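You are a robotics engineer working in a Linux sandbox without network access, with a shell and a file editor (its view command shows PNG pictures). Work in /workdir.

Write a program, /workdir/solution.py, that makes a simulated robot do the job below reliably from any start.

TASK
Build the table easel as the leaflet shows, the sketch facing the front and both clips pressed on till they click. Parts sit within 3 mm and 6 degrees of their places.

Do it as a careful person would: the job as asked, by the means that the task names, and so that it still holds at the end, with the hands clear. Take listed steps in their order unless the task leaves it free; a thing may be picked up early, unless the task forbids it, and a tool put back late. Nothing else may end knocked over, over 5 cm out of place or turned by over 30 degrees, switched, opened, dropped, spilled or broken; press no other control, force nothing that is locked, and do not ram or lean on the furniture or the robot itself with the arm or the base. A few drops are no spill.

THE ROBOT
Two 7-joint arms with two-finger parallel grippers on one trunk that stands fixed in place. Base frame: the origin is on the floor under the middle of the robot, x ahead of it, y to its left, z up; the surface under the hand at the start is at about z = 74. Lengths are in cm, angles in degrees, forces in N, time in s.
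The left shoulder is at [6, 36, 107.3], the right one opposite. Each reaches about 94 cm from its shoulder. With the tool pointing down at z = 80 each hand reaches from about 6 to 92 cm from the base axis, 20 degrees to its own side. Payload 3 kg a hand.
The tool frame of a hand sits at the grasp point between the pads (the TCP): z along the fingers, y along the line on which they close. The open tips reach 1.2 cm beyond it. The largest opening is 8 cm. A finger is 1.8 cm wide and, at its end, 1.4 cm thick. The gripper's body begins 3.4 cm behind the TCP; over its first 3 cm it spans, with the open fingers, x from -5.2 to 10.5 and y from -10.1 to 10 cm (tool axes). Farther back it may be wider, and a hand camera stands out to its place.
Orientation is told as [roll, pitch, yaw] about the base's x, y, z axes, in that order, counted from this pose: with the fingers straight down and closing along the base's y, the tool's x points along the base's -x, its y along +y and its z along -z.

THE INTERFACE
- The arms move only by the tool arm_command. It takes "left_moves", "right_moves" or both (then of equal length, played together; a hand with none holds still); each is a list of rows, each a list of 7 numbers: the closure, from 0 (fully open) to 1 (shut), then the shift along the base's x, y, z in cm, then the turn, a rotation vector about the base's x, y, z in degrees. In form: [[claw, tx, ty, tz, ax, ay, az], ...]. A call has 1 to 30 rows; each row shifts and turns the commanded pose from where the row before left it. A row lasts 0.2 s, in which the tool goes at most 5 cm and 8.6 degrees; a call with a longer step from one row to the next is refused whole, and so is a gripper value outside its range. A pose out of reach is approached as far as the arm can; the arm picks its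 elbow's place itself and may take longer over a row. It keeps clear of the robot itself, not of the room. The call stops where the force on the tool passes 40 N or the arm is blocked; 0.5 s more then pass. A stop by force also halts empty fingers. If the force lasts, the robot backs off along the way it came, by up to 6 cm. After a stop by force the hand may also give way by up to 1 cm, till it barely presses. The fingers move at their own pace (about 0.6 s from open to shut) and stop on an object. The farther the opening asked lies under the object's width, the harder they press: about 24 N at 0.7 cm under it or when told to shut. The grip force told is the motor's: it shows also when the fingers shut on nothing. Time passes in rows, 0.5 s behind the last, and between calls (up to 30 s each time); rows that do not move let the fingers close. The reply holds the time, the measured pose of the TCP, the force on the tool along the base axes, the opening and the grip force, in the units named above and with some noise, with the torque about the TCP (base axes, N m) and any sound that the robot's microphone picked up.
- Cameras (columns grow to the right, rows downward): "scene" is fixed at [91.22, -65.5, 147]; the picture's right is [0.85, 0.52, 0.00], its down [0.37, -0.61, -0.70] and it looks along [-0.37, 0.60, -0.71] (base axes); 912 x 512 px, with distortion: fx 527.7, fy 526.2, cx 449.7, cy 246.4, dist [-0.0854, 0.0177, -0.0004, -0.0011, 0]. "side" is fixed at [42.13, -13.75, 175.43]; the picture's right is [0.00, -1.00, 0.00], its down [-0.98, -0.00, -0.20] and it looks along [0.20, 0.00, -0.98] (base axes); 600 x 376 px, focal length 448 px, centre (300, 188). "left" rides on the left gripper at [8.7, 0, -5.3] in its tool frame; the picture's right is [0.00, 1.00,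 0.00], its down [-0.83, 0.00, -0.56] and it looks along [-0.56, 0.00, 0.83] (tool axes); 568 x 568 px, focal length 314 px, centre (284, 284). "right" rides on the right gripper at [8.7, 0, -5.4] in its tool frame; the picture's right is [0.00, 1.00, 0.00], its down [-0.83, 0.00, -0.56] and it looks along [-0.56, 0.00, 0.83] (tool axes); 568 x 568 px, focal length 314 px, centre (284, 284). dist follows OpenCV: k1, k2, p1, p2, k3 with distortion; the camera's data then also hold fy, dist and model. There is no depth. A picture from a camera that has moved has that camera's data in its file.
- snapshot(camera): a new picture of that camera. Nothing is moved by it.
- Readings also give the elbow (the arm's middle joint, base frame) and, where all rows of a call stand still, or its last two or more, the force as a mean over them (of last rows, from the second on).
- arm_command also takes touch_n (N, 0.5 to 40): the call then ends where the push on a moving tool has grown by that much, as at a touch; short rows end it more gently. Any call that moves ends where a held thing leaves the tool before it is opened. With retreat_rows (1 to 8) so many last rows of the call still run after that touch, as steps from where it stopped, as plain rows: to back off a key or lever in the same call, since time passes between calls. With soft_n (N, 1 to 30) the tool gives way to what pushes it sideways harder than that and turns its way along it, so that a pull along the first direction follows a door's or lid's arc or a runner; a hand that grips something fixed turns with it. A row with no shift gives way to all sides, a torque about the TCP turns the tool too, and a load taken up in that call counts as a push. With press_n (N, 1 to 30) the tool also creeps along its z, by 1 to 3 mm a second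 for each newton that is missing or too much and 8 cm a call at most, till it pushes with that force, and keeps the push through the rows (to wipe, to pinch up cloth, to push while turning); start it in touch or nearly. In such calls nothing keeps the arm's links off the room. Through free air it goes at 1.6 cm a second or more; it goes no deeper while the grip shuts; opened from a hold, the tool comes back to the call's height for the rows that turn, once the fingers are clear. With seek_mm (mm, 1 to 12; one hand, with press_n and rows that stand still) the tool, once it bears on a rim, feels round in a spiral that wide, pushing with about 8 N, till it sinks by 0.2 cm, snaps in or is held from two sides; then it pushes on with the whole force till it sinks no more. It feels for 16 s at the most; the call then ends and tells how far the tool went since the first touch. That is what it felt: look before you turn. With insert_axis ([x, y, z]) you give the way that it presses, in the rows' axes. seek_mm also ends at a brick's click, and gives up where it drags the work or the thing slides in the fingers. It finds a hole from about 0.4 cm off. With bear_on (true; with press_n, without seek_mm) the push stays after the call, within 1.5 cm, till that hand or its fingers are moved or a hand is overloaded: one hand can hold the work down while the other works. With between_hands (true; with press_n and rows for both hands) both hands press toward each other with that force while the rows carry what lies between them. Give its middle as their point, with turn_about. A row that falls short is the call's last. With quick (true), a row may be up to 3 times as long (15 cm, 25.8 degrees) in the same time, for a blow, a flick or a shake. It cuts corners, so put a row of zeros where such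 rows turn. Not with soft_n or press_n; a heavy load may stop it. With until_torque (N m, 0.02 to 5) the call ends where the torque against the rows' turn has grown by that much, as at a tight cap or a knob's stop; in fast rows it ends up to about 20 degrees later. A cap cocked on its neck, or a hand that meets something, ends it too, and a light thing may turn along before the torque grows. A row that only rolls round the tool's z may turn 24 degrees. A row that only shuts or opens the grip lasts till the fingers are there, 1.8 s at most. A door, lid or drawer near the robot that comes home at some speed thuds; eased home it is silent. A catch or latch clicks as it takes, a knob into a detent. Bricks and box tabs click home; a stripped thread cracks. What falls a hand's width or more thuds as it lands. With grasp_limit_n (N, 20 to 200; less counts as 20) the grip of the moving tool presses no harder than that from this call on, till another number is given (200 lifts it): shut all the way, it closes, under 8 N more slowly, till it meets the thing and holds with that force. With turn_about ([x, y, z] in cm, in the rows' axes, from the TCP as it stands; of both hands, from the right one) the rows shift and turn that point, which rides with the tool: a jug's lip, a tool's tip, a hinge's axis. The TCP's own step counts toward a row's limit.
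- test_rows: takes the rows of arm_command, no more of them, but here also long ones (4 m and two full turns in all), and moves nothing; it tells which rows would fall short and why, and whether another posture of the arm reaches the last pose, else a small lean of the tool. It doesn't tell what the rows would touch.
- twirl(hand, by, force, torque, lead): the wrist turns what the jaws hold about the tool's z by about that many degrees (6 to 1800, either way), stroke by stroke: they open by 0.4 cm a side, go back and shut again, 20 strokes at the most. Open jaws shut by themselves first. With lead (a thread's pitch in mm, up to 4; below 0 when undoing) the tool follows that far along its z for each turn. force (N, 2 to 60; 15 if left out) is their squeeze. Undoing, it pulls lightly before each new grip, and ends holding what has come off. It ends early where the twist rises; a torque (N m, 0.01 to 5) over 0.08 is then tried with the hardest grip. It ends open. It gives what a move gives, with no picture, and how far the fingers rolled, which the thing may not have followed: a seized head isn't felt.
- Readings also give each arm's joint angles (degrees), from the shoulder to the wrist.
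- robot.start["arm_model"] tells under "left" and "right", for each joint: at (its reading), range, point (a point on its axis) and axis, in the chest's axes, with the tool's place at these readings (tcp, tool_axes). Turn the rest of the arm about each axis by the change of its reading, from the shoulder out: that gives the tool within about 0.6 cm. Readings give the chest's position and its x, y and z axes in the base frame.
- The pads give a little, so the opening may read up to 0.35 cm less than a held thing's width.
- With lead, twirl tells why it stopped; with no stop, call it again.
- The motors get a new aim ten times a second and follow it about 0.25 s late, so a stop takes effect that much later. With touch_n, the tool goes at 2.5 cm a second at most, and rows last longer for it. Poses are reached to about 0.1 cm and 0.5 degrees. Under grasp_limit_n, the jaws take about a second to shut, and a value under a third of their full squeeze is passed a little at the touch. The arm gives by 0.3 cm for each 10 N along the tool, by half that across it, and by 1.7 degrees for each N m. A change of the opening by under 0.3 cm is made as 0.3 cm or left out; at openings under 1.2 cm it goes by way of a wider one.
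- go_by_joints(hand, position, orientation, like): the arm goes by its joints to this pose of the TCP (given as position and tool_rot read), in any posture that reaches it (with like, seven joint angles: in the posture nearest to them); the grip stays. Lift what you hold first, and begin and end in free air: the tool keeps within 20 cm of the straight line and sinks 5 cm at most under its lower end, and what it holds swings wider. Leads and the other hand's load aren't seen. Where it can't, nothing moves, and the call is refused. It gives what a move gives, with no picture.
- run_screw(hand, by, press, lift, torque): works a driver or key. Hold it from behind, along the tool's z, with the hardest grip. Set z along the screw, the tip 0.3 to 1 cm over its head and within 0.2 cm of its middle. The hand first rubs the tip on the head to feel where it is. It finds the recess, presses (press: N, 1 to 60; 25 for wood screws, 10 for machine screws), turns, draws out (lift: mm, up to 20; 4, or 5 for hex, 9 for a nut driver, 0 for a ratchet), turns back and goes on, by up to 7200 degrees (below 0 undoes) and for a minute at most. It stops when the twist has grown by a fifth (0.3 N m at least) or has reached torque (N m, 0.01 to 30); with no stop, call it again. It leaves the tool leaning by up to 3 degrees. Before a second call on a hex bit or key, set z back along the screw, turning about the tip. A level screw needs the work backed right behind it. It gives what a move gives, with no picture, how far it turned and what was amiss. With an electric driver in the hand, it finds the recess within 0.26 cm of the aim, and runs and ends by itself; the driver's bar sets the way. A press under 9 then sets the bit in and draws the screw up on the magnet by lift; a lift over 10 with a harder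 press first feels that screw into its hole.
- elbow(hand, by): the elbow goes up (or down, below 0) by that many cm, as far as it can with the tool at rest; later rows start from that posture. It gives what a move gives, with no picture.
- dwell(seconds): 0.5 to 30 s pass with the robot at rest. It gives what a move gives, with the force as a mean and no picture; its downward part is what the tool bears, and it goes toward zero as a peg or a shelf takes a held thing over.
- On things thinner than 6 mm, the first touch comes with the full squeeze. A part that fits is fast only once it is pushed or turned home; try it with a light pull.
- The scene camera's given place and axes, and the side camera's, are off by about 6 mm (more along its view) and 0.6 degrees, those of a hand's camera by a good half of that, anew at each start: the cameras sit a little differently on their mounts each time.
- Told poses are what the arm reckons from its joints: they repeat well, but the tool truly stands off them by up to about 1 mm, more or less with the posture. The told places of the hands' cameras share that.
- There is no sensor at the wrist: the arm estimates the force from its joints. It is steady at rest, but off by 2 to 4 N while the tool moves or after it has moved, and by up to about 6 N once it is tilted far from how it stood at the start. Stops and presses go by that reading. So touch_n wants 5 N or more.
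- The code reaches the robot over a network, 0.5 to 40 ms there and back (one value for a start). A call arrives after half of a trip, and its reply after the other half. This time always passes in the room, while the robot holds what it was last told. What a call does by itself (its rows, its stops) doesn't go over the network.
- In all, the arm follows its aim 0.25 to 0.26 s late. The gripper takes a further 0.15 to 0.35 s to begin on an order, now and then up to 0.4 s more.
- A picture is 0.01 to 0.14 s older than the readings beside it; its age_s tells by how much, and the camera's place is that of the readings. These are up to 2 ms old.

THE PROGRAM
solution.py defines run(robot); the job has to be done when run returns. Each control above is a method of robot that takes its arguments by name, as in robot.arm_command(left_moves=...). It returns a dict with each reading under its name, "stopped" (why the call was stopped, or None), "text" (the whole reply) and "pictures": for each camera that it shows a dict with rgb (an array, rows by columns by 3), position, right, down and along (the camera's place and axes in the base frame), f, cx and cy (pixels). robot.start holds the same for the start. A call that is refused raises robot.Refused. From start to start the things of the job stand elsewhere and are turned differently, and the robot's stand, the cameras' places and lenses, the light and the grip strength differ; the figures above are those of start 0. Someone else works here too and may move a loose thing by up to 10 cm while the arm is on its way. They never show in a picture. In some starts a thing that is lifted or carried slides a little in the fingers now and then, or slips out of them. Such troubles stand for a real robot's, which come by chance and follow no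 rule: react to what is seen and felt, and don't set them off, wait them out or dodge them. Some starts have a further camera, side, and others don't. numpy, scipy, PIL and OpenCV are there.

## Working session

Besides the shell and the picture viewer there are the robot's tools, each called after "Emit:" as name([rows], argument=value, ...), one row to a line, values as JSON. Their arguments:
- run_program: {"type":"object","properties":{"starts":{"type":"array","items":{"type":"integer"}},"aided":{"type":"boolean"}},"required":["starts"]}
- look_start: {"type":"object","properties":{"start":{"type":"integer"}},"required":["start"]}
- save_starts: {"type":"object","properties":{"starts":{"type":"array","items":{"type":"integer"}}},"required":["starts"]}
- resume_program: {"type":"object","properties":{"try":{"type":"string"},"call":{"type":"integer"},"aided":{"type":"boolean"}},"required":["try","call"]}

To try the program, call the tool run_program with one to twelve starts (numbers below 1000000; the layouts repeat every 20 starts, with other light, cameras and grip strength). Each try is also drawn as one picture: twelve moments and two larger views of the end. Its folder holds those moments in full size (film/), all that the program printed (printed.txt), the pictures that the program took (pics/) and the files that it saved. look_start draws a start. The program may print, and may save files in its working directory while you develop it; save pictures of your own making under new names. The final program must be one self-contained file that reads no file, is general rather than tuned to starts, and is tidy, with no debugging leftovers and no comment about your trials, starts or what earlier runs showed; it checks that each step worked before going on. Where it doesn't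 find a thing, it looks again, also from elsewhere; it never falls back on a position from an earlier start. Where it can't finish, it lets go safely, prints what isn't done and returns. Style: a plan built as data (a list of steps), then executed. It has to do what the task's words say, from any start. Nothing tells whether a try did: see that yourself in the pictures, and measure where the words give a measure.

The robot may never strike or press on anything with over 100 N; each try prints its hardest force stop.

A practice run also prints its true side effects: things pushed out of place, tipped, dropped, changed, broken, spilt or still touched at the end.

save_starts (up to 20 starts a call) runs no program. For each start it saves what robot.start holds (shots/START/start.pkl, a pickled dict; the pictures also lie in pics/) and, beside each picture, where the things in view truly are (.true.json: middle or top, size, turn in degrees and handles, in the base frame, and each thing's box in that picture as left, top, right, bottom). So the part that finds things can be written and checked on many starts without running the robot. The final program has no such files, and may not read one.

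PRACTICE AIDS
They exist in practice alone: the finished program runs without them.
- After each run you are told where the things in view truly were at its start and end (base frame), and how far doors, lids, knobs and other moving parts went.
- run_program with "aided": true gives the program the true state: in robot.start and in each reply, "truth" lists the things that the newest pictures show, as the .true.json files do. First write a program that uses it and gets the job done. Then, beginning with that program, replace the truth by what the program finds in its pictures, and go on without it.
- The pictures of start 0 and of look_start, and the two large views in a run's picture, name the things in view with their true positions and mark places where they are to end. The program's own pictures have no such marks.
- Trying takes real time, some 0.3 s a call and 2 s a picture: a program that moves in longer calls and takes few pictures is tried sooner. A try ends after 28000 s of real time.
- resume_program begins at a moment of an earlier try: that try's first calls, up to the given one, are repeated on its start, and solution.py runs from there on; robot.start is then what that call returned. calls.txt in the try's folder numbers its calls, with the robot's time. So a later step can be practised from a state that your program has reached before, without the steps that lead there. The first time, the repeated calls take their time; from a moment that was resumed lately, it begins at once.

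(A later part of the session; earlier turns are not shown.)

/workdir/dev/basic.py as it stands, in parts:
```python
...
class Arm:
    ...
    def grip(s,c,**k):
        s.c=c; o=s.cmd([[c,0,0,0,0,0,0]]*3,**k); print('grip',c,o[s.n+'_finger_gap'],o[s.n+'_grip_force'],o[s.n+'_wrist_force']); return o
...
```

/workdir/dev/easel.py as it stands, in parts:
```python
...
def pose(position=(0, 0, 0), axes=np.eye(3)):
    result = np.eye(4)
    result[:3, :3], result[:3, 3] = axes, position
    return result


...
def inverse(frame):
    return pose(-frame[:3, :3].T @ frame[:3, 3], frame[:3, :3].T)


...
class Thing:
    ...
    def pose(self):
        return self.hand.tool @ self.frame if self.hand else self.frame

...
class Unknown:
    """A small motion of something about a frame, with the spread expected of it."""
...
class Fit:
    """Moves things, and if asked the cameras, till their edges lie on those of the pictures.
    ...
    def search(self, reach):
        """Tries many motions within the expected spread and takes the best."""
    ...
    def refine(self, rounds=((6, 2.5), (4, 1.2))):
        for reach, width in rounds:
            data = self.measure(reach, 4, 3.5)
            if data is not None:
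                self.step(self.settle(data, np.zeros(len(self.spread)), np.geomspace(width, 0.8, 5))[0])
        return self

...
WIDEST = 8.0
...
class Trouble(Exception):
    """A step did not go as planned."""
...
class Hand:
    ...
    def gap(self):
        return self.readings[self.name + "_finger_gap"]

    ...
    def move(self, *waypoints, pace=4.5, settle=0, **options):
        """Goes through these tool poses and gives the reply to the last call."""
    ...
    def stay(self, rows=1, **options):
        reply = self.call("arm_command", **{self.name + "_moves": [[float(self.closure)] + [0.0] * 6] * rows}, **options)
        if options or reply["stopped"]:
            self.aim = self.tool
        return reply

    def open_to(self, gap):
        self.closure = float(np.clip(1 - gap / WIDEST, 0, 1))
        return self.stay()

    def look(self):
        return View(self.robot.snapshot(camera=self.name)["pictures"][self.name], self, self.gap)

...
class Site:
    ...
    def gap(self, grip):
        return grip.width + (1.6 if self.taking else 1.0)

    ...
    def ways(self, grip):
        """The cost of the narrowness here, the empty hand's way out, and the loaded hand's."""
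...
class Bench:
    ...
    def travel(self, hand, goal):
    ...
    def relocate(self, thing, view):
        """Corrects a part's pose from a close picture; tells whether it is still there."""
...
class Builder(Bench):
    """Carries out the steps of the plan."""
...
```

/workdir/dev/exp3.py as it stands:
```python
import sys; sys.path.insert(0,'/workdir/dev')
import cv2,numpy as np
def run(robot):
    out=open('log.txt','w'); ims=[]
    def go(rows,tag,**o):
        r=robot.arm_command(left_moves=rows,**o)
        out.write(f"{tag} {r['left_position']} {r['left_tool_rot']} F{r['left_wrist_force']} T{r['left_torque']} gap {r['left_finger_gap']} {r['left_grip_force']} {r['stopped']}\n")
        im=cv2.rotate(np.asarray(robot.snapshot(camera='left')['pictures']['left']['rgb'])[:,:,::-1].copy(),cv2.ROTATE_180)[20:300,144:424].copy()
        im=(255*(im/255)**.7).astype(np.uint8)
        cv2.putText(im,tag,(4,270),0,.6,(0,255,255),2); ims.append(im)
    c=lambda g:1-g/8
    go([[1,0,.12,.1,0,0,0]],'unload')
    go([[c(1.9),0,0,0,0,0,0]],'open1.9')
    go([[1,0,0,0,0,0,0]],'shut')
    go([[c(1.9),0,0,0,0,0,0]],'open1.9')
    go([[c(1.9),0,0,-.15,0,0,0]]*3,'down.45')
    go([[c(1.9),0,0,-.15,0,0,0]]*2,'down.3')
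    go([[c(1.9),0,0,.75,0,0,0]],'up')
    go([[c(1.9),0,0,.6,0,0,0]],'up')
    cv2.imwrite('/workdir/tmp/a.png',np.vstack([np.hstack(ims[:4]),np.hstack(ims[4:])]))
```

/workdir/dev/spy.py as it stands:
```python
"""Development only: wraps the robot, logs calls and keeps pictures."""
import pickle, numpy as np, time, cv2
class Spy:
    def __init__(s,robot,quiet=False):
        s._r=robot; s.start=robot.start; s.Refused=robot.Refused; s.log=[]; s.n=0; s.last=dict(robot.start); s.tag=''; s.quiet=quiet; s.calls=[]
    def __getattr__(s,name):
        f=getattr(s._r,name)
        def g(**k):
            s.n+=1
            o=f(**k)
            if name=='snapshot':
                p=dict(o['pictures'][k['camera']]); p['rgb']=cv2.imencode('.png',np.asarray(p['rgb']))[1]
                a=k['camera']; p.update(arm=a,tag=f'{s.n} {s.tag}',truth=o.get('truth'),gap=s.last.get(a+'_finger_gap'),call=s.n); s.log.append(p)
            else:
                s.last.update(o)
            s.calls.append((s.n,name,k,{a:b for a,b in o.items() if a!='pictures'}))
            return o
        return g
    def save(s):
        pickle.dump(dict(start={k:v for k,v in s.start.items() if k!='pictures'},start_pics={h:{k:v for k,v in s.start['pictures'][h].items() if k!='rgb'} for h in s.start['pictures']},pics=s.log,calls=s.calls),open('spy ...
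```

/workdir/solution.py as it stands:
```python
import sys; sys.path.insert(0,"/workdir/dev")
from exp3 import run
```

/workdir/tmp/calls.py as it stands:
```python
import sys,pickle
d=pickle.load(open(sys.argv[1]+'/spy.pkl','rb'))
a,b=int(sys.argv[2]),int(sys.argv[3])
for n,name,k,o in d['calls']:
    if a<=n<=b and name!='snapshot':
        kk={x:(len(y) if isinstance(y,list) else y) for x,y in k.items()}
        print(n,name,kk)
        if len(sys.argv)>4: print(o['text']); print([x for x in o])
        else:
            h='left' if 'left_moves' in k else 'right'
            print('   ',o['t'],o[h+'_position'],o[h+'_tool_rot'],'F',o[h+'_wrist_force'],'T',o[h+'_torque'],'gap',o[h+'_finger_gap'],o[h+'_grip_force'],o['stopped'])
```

View /workdir/tmp/a.png

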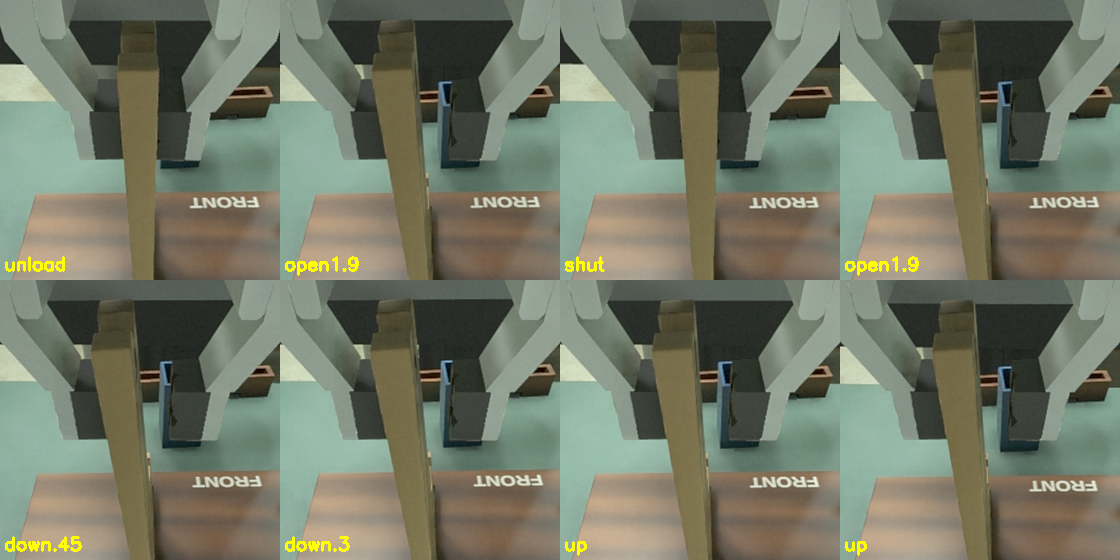

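```bash
cd /workdir; cat > dev/exp4.py <<'E'
import sys; sys.path.insert(0,'/workdir/dev')
import devrun, easel
from easel import *
def take(self,hand,thing,grip,site):
    note=easel.note
    _, empty, loaded = site.ways(grip)
    hand.closure = 1 - site.gap(grip) / WIDEST
    self.travel(hand, empty[-1]); self.relocate(thing, hand.look())
    hand.move(thing.pose@grip.closing,pace=1,settle=1); self.relocate(thing, hand.look())
    rng=np.random.default_rng(1)
    pts=[(1.9+dy,13+rng.uniform(-.06,.06)) for dy in np.arange(-.2,.21,.016)]+[(1.9+rng.uniform(-.06,.06),13+dz) for dz in np.arange(-.2,.21,.025)]+[(.7+rng.uniform(-.15,.15),12.3+rng.uniform(-.15,.15)) for i in range(25)]
    for y,z in pts:
        goal=thing.pose@pose((rng.uniform(-.08,.08),y,z),grip.closing[:3,:3])
        hand.move(goal,pace=1,settle=1)
        at=(inverse(thing.pose)@hand.tool)[:3,3]
        hand.open_to(0); g=hand.gap
        hand.open_to(2.5); v=hand.look()
        u=Unknown(thing.pose,(.03,.03,.03),(.1,3,.2)); f=Fit([v],{thing:u},self.things).search(40).refine()
        tilt=np.degrees(u.twist[4]); stuck=abs(tilt)>1.5
        note('G',at,g,tilt,'STUCK' if stuck else '')
        if stuck: hand.open_to(7); hand.open_to(2.5); self.relocate(thing,hand.look())
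    raise Trouble('end')
easel.Builder.take=take
def run(robot): devrun.run(robot,state='/workdir/runs/014_start17/state_46.pkl')
E
echo 'import sys; sys.path.insert(0,"/workdir/dev")
from exp4 import run' > solution.py;  python tmp/calls.py runs/014_start17 47 62 | cut -c1-130 | grep -v arm_command; sed -n '/^46/,/^53/p' runs/014_start17/log.txt | grep reloc
```

```text
    60.6 [71.02, 21.2, 93.6] [0.3, 0.0, -178.6] F [-0.3, -0.3, -0.2] T [0.0, -0.02, -0.02] gap 2.48 0.1 None
    61.8 [70.99, 21.16, 91.09] [0.3, 0.0, -178.2] F [-0.1, 0.1, 0.4] T [-0.12, 0.0, 0.03] gap 2.48 0.2 None
    63.9 [70.97, 21.14, 87.67] [0.3, 0.0, -178.2] F [0.6, 0.8, 1.2] T [-0.2, 0.01, 0.03] gap 2.48 0.1 None
    64.8 [70.97, 21.14, 87.67] [0.3, 0.0, -178.7] F [0.6, 1.0, 1.3] T [-0.24, -0.02, 0.07] gap 2.48 0.0 None
    66.0 [70.97, 21.11, 87.68] [0.5, 0.0, -178.7] F [0.8, 0.2, 1.3] T [-0.33, 0.01, 0.06] gap 0.85 23.2 None
    67.3 [70.96, 21.12, 89.55] [0.3, 0.0, -178.7] F [0.8, 0.4, -1.8] T [-0.11, 0.02, -0.04] gap 0.85 23.5 None
    68.1 [70.94, 21.1, 91.1] [0.3, 0.0, -178.6] F [0.4, 0.6, -0.9] T [-0.19, 0.02, 0.02] gap 0.85 23.0 None
    72.3 [65.29, -5.11, 94.93] [0.4, 0.1, -176.8] F [1.1, -0.8, 0.0] T [-0.06, 0.02, 0.1] gap 0.86 23.0 None
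    73.4 [65.15, -3.08, 90.91] [0.4, 0.1, -176.8] F [0.7, 0.4, 0.6] T [-0.18, 0.06, 0.02] gap 0.86 22.8 None
    74.7 [65.16, -3.1, 89.38] [1.0, -0.2, -176.3] F [0.3, 0.7, -0.8] T [-0.12, 0.12, 0.09] gap 0.86 23.0 None
    75.5 [65.17, -3.1, 89.34] [1.5, 0.0, -176.3] F [0.2, 1.1, -0.7] T [-0.23, 0.04, 0.08] gap 0.86 22.7 None
48 61s relocate side 0.92 (0.96 130) [0.07 -0.04 0.03] [0.05 -0.17 0.36]
51 64s relocate side 0.89 (0.94 221) [-0.05 0.02 0.01] [0.06 0.07 -0.37]
```

Emit:
resume_program(try="runs/014_start17", call=46)

```text
start 17: the program ran to its end; ended at 296 s after 297 calls; force stops 0; side effects: none; picture: runs/017_start17/film.png
truly, at the start (base frame, cm): easel base middle [63.1, 0.3, 75.0], turned -87.0 degrees; easel side middle [68.9, 29.2, 82.1], turned -89.0 degrees; easel side middle [69.1, 21.2, 82.1], turned -89.0 degrees; cross rail middle [45.7, 22.6, 75.4], turned -99.0 degrees; cross rail middle [54.0, 24.8, 76.2], turned -89.0 degrees; pencil ledge middle [41.5, -1.2, 75.1], turned 96.0 degrees; drawing board middle [66.2, -26.7, 82.2], turned -86.0 degrees; stump cup middle [48.6, -0.9, 77.0], turned -173.0 degrees; board clip middle [58.7, -23.2, 77.9], turned -86.0 degrees; board clip middle [59.3, -31.2, 77.9], turned -86.0 degrees; slotted rack middle [64.0, 25.0, 74.9], turned -89.0 degrees; board holder middle [62.2, -26.9, 76.0], turned -86.0 degrees; easel leaflet middle [89.9, 13.3, 87.3], turned -89.0 degrees; eraser pack middle [72.0, -47.0, 74.9], turned -83.0 degrees
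truly, at the end (base frame, cm): easel base middle [63.1, 0.3, 75.0], turned -87.0 degrees; easel side middle [62.6, 8.7, 82.3], turned -87.0 degrees; easel side middle [69.4, 20.7, 82.1], turned -87.0 degrees; cross rail middle [45.7, 22.6, 75.4], turned -99.0 degrees; cross rail middle [54.1, 24.6, 76.2], turned -88.0 degrees; pencil ledge middle [41.5, -1.2, 75.1], turned 96.0 degrees; drawing board middle [66.2, -26.7, 82.2], turned -86.0 degrees; stump cup middle [48.6, -0.9, 77.0], turned -173.0 degrees; board clip middle [58.7, -23.2, 77.9], turned -86.0 degrees; board clip middle [59.3, -31.2, 77.9], turned -86.0 degrees; slotted rack middle [64.1, 25.0, 74.9], turned -87.0 degrees; easel leaflet middle [89.9, 13.3, 87.3], turned -89.0 degrees; brown mailer left front ear middle [46.1, -57.9, 74.1], turned to -0.0 degrees (shut 90.0, open 0.0); brown mailer left inner wall middle [54.6, -51.6, 74.1], turned to 0.0 degrees (shut 90.0, open 0.0); brown mailer left wall top middle [54.6, -54.5, 74.1], turned to 0.0 degrees (shut 90.0, open 0.0); brown mailer left outer wall middle [54.6, -57.5, 74.1], turned to -0.0 degrees (shut 90.0, open 0.0)
truly, parts that move: brown mailer left inner wall turns from 90 (shut) to 0 (open) degrees: 0 at the start, 0 to 0 on the way, 0 at the end; brown mailer left wall top turns from 90 (shut) to 0 (open) degrees: 0 at the start, 0 to 0 on the way, 0 at the end; brown mailer left outer wall turns from 90 (shut) to 0 (open) degrees: -0 at the start, -0 to -0 on the way, -0 at the end; brown mailer left front ear turns from 90 (shut) to 0 (open) degrees: -0 at the start, -0 to -0 on the way, -0 at the end
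ile "/workdir/dev/devrun.py", line 29, in logged
    return do(self,step,*a)
  File "/workdir/dev/easel.py", line 1366, in do
    self.take(hand, thing, grip, source)
    ~~~~~~~~~^^^^^^^^^^^^^^^^^^^^^^^^^^^
  File "/workdir/dev/exp4.py", line 22, in take
    raise Trouble('end')
easel.Trouble: end
```

```bash
cd /workdir; grep ' G ' $(ls -d runs/* | tail -1)/log.txt | cut -d' ' -f4- | paste - - - 
```

```text
[0.02 1.68 13.05] 0.85 3.61 STUCK	[-0.05 1.69 13.03] 0.87 0.11 	[0.04 1.73 12.93] 0.88 -0.34 
[-0.05 1.68 13.04] 0.87 2.47 STUCK	[0.07 1.73 13.04] 0.86 3.95 STUCK	[-0.03 1.8 13.02] 0.87 0.01 
[0.05 1.86 13] 0.87 -2.29 STUCK	[0.04 1.82 12.97] 0.87 -0.39 	[0.01 1.77 12.99] 0.87 -0.01 
[0.03 1.8 12.99] 0.88 0.04 	[-0.01 1.85 13.02] 0.87 -0.4 	[0.01 1.88 13.04] 0.88 0.02 
[0.03 1.89 13.04] 0.88 0.03 	[0.02 1.89 13.04] 0.88 0.02 	[-0.01 1.98 12.91] 0.87 0.05 
[0.12 1.92 13.04] 0.88 0.02 	[-0.06 1.98 12.94] 0.87 0.04 	[-0.04 1.97 13.03] 0.87 -1.05 
[-0.05 1.98 12.93] 0.87 0.3 	[-0.05 1.98 12.93] 0.85 -3.75 STUCK	[0.02 2.03 13.13] 0.88 0.12 
[0.01 2.03 12.98] 0.88 0.17 	[-0.01 2.04 12.98] 0.87 0.14 	[-0.02 2.05 13.09] 0.88 -3.24 STUCK
[0 2.08 13.08] 0.88 0.14 	[-0.01 2.09 13.09] 0.87 0.05 	[-0.01 1.89 12.8] 0.88 0.02 
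[-0.02 1.89 12.8] 0.87 0.04 	[0.03 1.88 12.81] 0.87 -0.02 	[0.03 1.94 12.92] 0.88 0.07 
[0.03 1.94 12.91] 0.87 -0.01 	[0.04 1.85 12.91] 0.87 -0.06 	[0.02 1.88 12.94] 0.87 -0.01 
[-0.03 1.98 12.91] 0.87 -0.03 	[-0.05 1.98 13.02] 0.87 -0.07 	[-0.05 1.94 13.02] 0.87 0.04 
[-0.03 1.84 13] 0.87 0.04 	[-0.03 1.83 13.01] 0.87 0.07 	[0.02 1.9 13.15] 0.87 0.25 
[0.05 1.8 13.12] 0.88 0.25 	[-0.01 1.89 13.15] 0.87 -3.21 STUCK	[0.07 1.94 13.14] 0.88 0.42 
[0.08 1.95 13.15] 0.88 0.35 	[0.03 0.63 12.44] 0.87 0.26 	[0.06 0.71 12.29] 0.88 0.28 
[0.01 0.78 12.2] 0.87 0.14 	[-0.03 0.79 12.4] 0.88 0.22 	[-0.08 0.73 12.3] 0.87 -0.19 
[0.04 0.83 12.18] 0.88 0.25 	[-0.08 0.6 12.44] 0.87 0.25 	[-0.06 0.81 12.42] 0.87 0.29 
[0 0.72 12.2] 0.88 0.11 	[0.05 0.57 12.38] 0.87 0.35 	[-0.05 0.73 12.36] 0.87 0.29 
[0.01 0.63 12.27] 0.88 0.4 	[0.07 0.78 12.35] 0.87 0.42 	[-0.08 0.82 12.2] 0.87 0.51 
[0.09 0.66 12.41] 0.87 0.55 	[0 0.63 12.31] 0.87 -0.19 	[-0.06 0.55 12.34] 0.87 -0.21 
[0.06 0.81 12.4] 0.88 0.34 	[-0.07 0.8 12.38] 0.87 0.06 	[0.04 0.66 12.37] 0.87 0.33 
[-0.07 0.64 12.38] 0.87 0.27 	[-0.06 0.64 12.38] 0.87 0.1 	[0 0.6 12.24] 0.87 0.21 
[0.08 0.63 12.36] 0.87 0.56 	[-0.03 0.59 12.27] 0.87 0.45 	
```

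```bash
cd /workdir; python - <<'E'
s=open('dev/exp4.py').read()
a=s.index("    pts=["); b=s.index("    for y,z in pts")
s=s[:a]+"    pts=[(1.8+rng.uniform(-.15,.15),13.07+rng.uniform(-.06,.06)) for i in range(75)]\n"+s[b:]
s=s.replace("for y,z in pts:","for i,(y,z) in enumerate(pts):")
s=s.replace("hand.open_to(0); g=hand.gap","""mode=i%3
        if mode==0: hand.closure=1.0; hand.stay(grasp_limit_n=200)
        if mode==1: hand.closure=1.0; hand.stay(grasp_limit_n=23)
        if mode==2: hand.closure=1-1.25/8; hand.stay(grasp_limit_n=200); hand.closure=1.0; hand.stay()
        g=hand.gap; gf=hand.readings['left_grip_force']""")
s=s.replace("note('G',at,g,tilt","note('G',mode,g,gf,tilt")
open('dev/exp4.py','w').write(s)
E
```

```text
(no output)
```

Emit:
resume_program(try="runs/014_start17", call=46)

```text
start 17: the program ran to its end; ended at 380 s after 386 calls; force stops 0; side effects: ez side1 is still touched; picture: runs/018_start17/film.png
truly, at the start (base frame, cm): easel base middle [63.1, 0.3, 75.0], turned -87.0 degrees; easel side middle [68.9, 29.2, 82.1], turned -89.0 degrees; easel side middle [69.1, 21.2, 82.1], turned -89.0 degrees; cross rail middle [45.7, 22.6, 75.4], turned -99.0 degrees; cross rail middle [54.0, 24.8, 76.2], turned -89.0 degrees; pencil ledge middle [41.5, -1.2, 75.1], turned 96.0 degrees; drawing board middle [66.2, -26.7, 82.2], turned -86.0 degrees; stump cup middle [48.6, -0.9, 77.0], turned -173.0 degrees; board clip middle [58.7, -23.2, 77.9], turned -86.0 degrees; board clip middle [59.3, -31.2, 77.9], turned -86.0 degrees; slotted rack middle [64.0, 25.0, 74.9], turned -89.0 degrees; board holder middle [62.2, -26.9, 76.0], turned -86.0 degrees; easel leaflet middle [89.9, 13.3, 87.3], turned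 -89.0 degrees; eraser pack middle [72.0, -47.0, 74.9], turned -83.0 degrees
truly, at the end (base frame, cm): easel base middle [63.1, 0.3, 75.0], turned -87.0 degrees; easel side middle [62.6, 8.7, 82.3], turned -87.0 degrees; easel side middle [69.1, 22.0, 82.1], turned -87.0 degrees; cross rail middle [45.7, 22.6, 75.4], turned -99.0 degrees; cross rail middle [54.0, 24.7, 76.2], turned -87.0 degrees; pencil ledge middle [41.5, -1.2, 75.1], turned 96.0 degrees; drawing board middle [66.2, -26.7, 82.2], turned -86.0 degrees; stump cup middle [48.6, -0.9, 77.0], turned -173.0 degrees; board clip middle [58.7, -23.2, 77.9], turned -86.0 degrees; board clip middle [59.3, -31.2, 77.9], turned -86.0 degrees; slotted rack middle [64.0, 25.2, 74.9], turned -87.0 degrees; easel leaflet middle [89.9, 13.3, 87.3], turned -89.0 degrees; brown mailer left front ear middle [46.1, -57.9, 74.1], turned to -0.0 degrees (shut 90.0, open 0.0); brown mailer left inner wall middle [54.6, -51.6, 74.1], turned to 0.0 degrees (shut 90.0, open 0.0); brown mailer left wall top middle [54.6, -54.5, 74.1], turned to 0.0 degrees (shut 90.0, open 0.0); brown mailer left outer wall middle [54.6, -57.5, 74.1], turned to -0.0 degrees (shut 90.0, open 0.0)
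truly, parts that move: brown mailer left front ear turns from 90 (shut) to 0 (open) degrees: -0 at the start, -0 to -0 on the way, -0 at the end; brown mailer left inner wall turns from 90 (shut) to 0 (open) degrees: 0 at the start, 0 to 0 on the way, 0 at the end; brown mailer left wall top turns from 90 (shut) to 0 (open) degrees: 0 at the start, 0 to 0 on the way, 0 at the end; brown mailer left outer wall turns from 90 (shut) to 0 (open) degrees: -0 at the start, -0 to -0 on the way, -0 at the end
ile "/workdir/dev/devrun.py", line 29, in logged
    return do(self,step,*a)
  File "/workdir/dev/easel.py", line 1366, in do
    self.take(hand, thing, grip, source)
    ~~~~~~~~~^^^^^^^^^^^^^^^^^^^^^^^^^^^
  File "/workdir/dev/exp4.py", line 26, in take
    raise Trouble('end')
easel.Trouble: end
```

```bash
cd /workdir; grep ' G ' $(ls -d runs/* | tail -1)/log.txt | cut -d' ' -f2,4- | paste - - - 
```

```text
66s 0 0.88 22.8 0.02 	69s 1 0.88 23.5 -0.65 	74s 2 0.87 23.2 0.28 
77s 0 0.88 22.7 0.32 	80s 1 0.85 22.8 -3.88 STUCK	87s 2 0.87 23.1 0 
90s 0 0.88 22.9 0.12 	93s 1 0.85 23.2 -3.52 STUCK	101s 2 0.88 22.8 0.07 
104s 0 0.87 22.8 0.1 	107s 1 0.87 22.8 0.06 	111s 2 0.86 23.2 -1.96 STUCK
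117s 0 0.87 22.9 -0.38 	120s 1 0.86 22.5 1.91 STUCK	127s 2 0.88 23 0.01 
130s 0 0.87 23 0.01 	134s 1 0.88 22.8 -0.09 	137s 2 0.88 22.8 0.55 
140s 0 0.88 23.2 -0.41 	144s 1 0.87 22.5 0.76 	148s 2 0.88 22.6 0.02 
151s 0 0.87 23.2 0.28 	154s 1 0.88 23.2 -0.08 	159s 2 0.86 23.2 0.03 
162s 0 0.87 23.4 0.21 	165s 1 0.88 23.1 0.07 	169s 2 0.87 23.1 0.97 
172s 0 0.87 23.1 0.02 	176s 1 0.88 22.8 0.02 	179s 2 0.88 23.4 -1.51 STUCK
186s 0 0.87 23.6 0.04 	189s 1 0.86 22.9 3.74 STUCK	196s 2 0.87 23.2 0.08 
199s 0 0.88 22.9 0.24 	202s 1 0.88 22.6 0.29 	206s 2 0.86 23.7 -2.83 STUCK
212s 0 0.87 22.8 -3.19 STUCK	219s 1 0.87 22.8 0.03 	222s 2 0.87 22.6 -0.12 
226s 0 0.88 23.1 -0.02 	229s 1 0.87 22.8 0.06 	233s 2 0.88 22.5 -2.06 STUCK
239s 0 0.88 22.7 0.01 	242s 1 0.87 22.9 0.04 	246s 2 0.85 23.1 -4.07 STUCK
252s 0 0.87 22.6 1.11 	256s 1 0.87 23.1 0.66 	260s 2 0.87 22.8 2.61 STUCK
266s 0 0.87 23.5 -0.14 	269s 1 0.87 22.3 -1.49 	273s 2 0.85 22.8 -1.3 
276s 0 0.86 22.7 -0.37 	280s 1 0.88 23.2 0.03 	284s 2 0.85 23.2 4.02 STUCK
290s 0 0.86 23.1 3.93 STUCK	296s 1 0.87 22.8 0 	301s 2 0.87 23 3.55 STUCK
307s 0 0.87 22.7 -0.08 	310s 1 0.86 22.8 -0.01 	314s 2 0.88 22.5 0.01 
317s 0 0.88 22.9 -0.03 	320s 1 0.87 23.4 1.5 	324s 2 0.87 22.7 -0.05 
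328s 0 0.88 23.4 -0.08 	330s 1 0.87 23.4 3.41 STUCK	338s 2 0.88 22.9 2.85 STUCK
344s 0 0.87 23.1 1.18 	347s 1 0.88 23 1.14 	351s 2 0.86 22.8 3.8 STUCK
357s 0 0.88 22.7 0.29 	360s 1 0.88 22.9 -0.09 	364s 2 0.87 23 2.43 STUCK
371s 0 0.88 23 0.87 	374s 1 0.87 23.2 -0.09 	378s 2 0.86 22.9 3.37 STUCK
```

```bash
cd /workdir && ls -la . src dev runs && wc -l src/*.py && cat dev/build.sh dev/stub.sh dev/devrun.py
```

```text
.:
total 40
drwxr-xr-x  9 agent agent 4096 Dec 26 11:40 .
drwxr-xr-x 22 root  root  4096 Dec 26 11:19 ..
drwxr-xr-x  3 agent agent 4096 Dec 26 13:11 dev
drwxr-xr-x  2 agent agent 4096 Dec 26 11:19 pics
drwxr-xr-x 33 agent agent 4096 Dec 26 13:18 runs
drwxr-xr-x 22 agent agent 4096 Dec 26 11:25 shots
-rw-r--r--  1 agent agent   67 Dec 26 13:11 solution.py
drwxr-xr-x  2 agent agent 4096 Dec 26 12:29 src
drwxr-xr-x  3 agent agent 4096 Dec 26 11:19 start0
drwxr-xr-x  2 agent agent 4096 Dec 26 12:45 tmp

dev:
total 144
drwxr-xr-x 3 agent agent  4096 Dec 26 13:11 .
drwxr-xr-x 9 agent agent  4096 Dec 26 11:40 ..
drwxr-xr-x 2 agent agent  4096 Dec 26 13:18 __pycache__
-rw-r--r-- 1 agent agent  1486 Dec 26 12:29 ba.py
-rw-r--r-- 1 agent agent  2178 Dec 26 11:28 basic.py
-rwxr-xr-x 1 agent agent    64 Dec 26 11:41 build.sh
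-rw-r--r-- 1 agent agent  1905 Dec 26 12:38 devrun.py
-rw-r--r-- 1 agent agent  1648 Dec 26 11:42 dims.py
-rw-r--r-- 1 agent agent 75514 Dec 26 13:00 easel.py
-rw-r--r-- 1 agent agent  1485 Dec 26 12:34 exp1.py
-rw-r--r-- 1 agent agent  1720 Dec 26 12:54 exp2.py
-rw-r--r-- 1 agent agent  1072 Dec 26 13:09 exp3.py
-rw-r--r-- 1 agent agent  1498 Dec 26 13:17 exp4.py
-rw-r--r-- 1 agent agent  1303 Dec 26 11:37 rect.py
-rw-r--r-- 1 agent agent   983 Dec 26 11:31 sheet.py
-rw-r--r-- 1 agent agent  1133 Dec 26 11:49 spy.py
-rwxr-xr-x 1 agent agent   253 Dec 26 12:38 stub.sh
-rw-r--r-- 1 agent agent  2709 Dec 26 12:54 tools.py

runs:
total 132
drwxr-xr-x 33 agent agent 4096 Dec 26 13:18 .
drwxr-xr-x  9 agent agent 4096 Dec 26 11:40 ..
drwxr-xr-x  4 agent agent 4096 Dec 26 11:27 002_start1
drwxr-xr-x  4 agent agent 4096 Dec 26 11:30 003_start1
drwxr-xr-x  3 agent agent 4096 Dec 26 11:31 004_start3
drwxr-xr-x  4 agent agent 4096 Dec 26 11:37 005_start1
drwxr-xr-x  4 agent agent 4096 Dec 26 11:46 006_start1
drwxr-xr-x  4 agent agent 4096 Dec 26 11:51 007_start0
drwxr-xr-x  4 agent agent 4096 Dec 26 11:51 007_start1
drwxr-xr-x  4 agent agent 4096 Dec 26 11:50 007_start2
drwxr-xr-x  4 agent agent 4096 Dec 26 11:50 007_start3
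drwxr-xr-x  4 agent agent 4096 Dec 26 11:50 007_start4
drwxr-xr-x  4 agent agent 4096 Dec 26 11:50 007_start5
drwxr-xr-x  4 agent agent 4096 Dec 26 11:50 007_start6
drwxr-xr-x  4 agent agent 4096 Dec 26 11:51 007_start7
drwxr-xr-x  4 agent agent 4096 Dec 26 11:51 007_start8
drwxr-xr-x  4 agent agent 4096 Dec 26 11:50 007_start9
drwxr-xr-x  4 agent agent 4096 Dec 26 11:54 008_start10
drwxr-xr-x  4 agent agent 4096 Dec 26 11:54 008_start11
drwxr-xr-x  4 agent agent 4096 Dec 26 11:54 008_start12
drwxr-xr-x  4 agent agent 4096 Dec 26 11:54 008_start2
drwxr-xr-x  4 agent agent 4096 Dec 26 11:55 008_start6
drwxr-xr-x  4 agent agent 4096 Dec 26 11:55 008_start9
drwxr-xr-x  4 agent agent 4096 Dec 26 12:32 009_start17
drwxr-xr-x  4 agent agent 4096 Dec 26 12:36 010_start17
drwxr-xr-x  4 agent agent 4096 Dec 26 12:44 011_start17
drwxr-xr-x  4 agent agent 4096 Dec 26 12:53 012_start17
drwxr-xr-x  4 agent agent 4096 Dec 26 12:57 013_start17
drwxr-xr-x  4 agent agent 4096 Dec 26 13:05 014_start17
drwxr-xr-x  4 agent agent 4096 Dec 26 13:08 015_start17
drwxr-xr-x  4 agent agent 4096 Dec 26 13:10 016_start17
drwxr-xr-x  4 agent agent 4096 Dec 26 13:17 017_start17
drwxr-xr-x  4 agent agent 4096 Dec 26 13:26 018_start17

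src:
total 100
drwxr-xr-x 2 agent agent  4096 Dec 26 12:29 .
drwxr-xr-x 9 agent agent  4096 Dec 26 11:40 ..
-rw-r--r-- 1 agent agent  7534 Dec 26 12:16 a_geometry.py
-rw-r--r-- 1 agent agent  3030 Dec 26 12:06 b_parts.py
-rw-r--r-- 1 agent agent  6015 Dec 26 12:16 c_view.py
-rw-r--r-- 1 agent agent 11273 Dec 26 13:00 d_fit.py
-rw-r--r-- 1 agent agent  7689 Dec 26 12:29 e_find.py
-rw-r--r-- 1 agent agent  7180 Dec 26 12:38 f_arm.py
-rw-r--r-- 1 agent agent  5562 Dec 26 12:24 g_room.py
-rw-r--r-- 1 agent agent  7866 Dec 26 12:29 h_grips.py
-rw-r--r-- 1 agent agent  9405 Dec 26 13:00 i_bench.py
-rw-r--r-- 1 agent agent  8667 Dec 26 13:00 j_work.py
-rw-r--r-- 1 agent agent  1293 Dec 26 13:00 k_plan.py
  184 src/a_geometry.py
   57 src/b_parts.py
  120 src/c_view.py
  225 src/d_fit.py
  149 src/e_find.py
  161 src/f_arm.py
  115 src/g_room.py
  155 src/h_grips.py
  176 src/i_bench.py
  171 src/j_work.py
   38 src/k_plan.py
 1551 total
#!/bin/bash
cat /workdir/src/[a-z]_*.py > /workdir/dev/easel.py
#!/bin/bash
# usage: stub.sh [state file]
/workdir/dev/build.sh
if [ -z "$1" ]; then S=None; else S="'/workdir/$1'"; fi
echo "import sys; sys.path.insert(0,'/workdir/dev')
import devrun
def run(robot): devrun.run(robot,state=$S)" > /workdir/solution.py
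import sys,time,traceback,pickle,glob; sys.path.insert(0,'/workdir/dev')
import easel, numpy as np
from spy import Spy
def fmt(a):
    if isinstance(a,np.ndarray): return '['+' '.join(fmt(x) for x in a)+']'
    if isinstance(a,(float,np.floating)):
        s=f'{a:.2f}'.rstrip('0').rstrip('.'); return '0' if s in('-0','') else s
    if isinstance(a,(tuple,list)): return '('+' '.join(fmt(x) for x in a)+')'
    return str(a)
KINDS={k.name:k for k in easel.KIT}
class P(pickle.Pickler):
    def persistent_id(s,o):
        if isinstance(o,easel.Kind): return o.name
        if isinstance(o,Spy): return 'robot'
        if isinstance(o,easel.View): return 'none'
class U(pickle.Unpickler):
    def persistent_load(s,p): return s.robot if p=='robot' else None if p=='none' else KINDS[p]
def load_state(path,robot=None):
    u=U(open(path,'rb')); u.robot=robot; return u.load()
def run(robot,f=None,state=None):
    robot=Spy(robot); log=open('log.txt','w'); t0=time.time()
    def note(*a):
        log.write(f'{robot.n} {robot.last["t"]:.0f}s '+' '.join(fmt(x) for x in a)+'\n'); log.flush()
    easel.note=note
    do=easel.Builder.do
    def logged(self,step,*a):
        self.hands[0].readings.pop('pictures',None)
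        note('====',step.name); P(open(f'state_{robot.n}.pkl','wb')).dump((robot.n,self)); robot.builder=self
        return do(self,step,*a)
    easel.Builder.do=logged
    if state:
        robot.n,b=load_state(state,robot)
        robot.last.update(b.hands[0].readings)
        def init(self,r): self.__dict__.update(b.__dict__)
        easel.Builder.__init__=init
        survey=easel.Builder.survey; first=[1]
        easel.Builder.survey=lambda self,*a:(first.pop() if first else survey(self,*a))
    try: (f or easel.run)(robot)
    except Exception: note(traceback.format_exc()); print(traceback.format_exc()[-300:])
    finally:
        note('real',time.time()-t0); robot.save()
```

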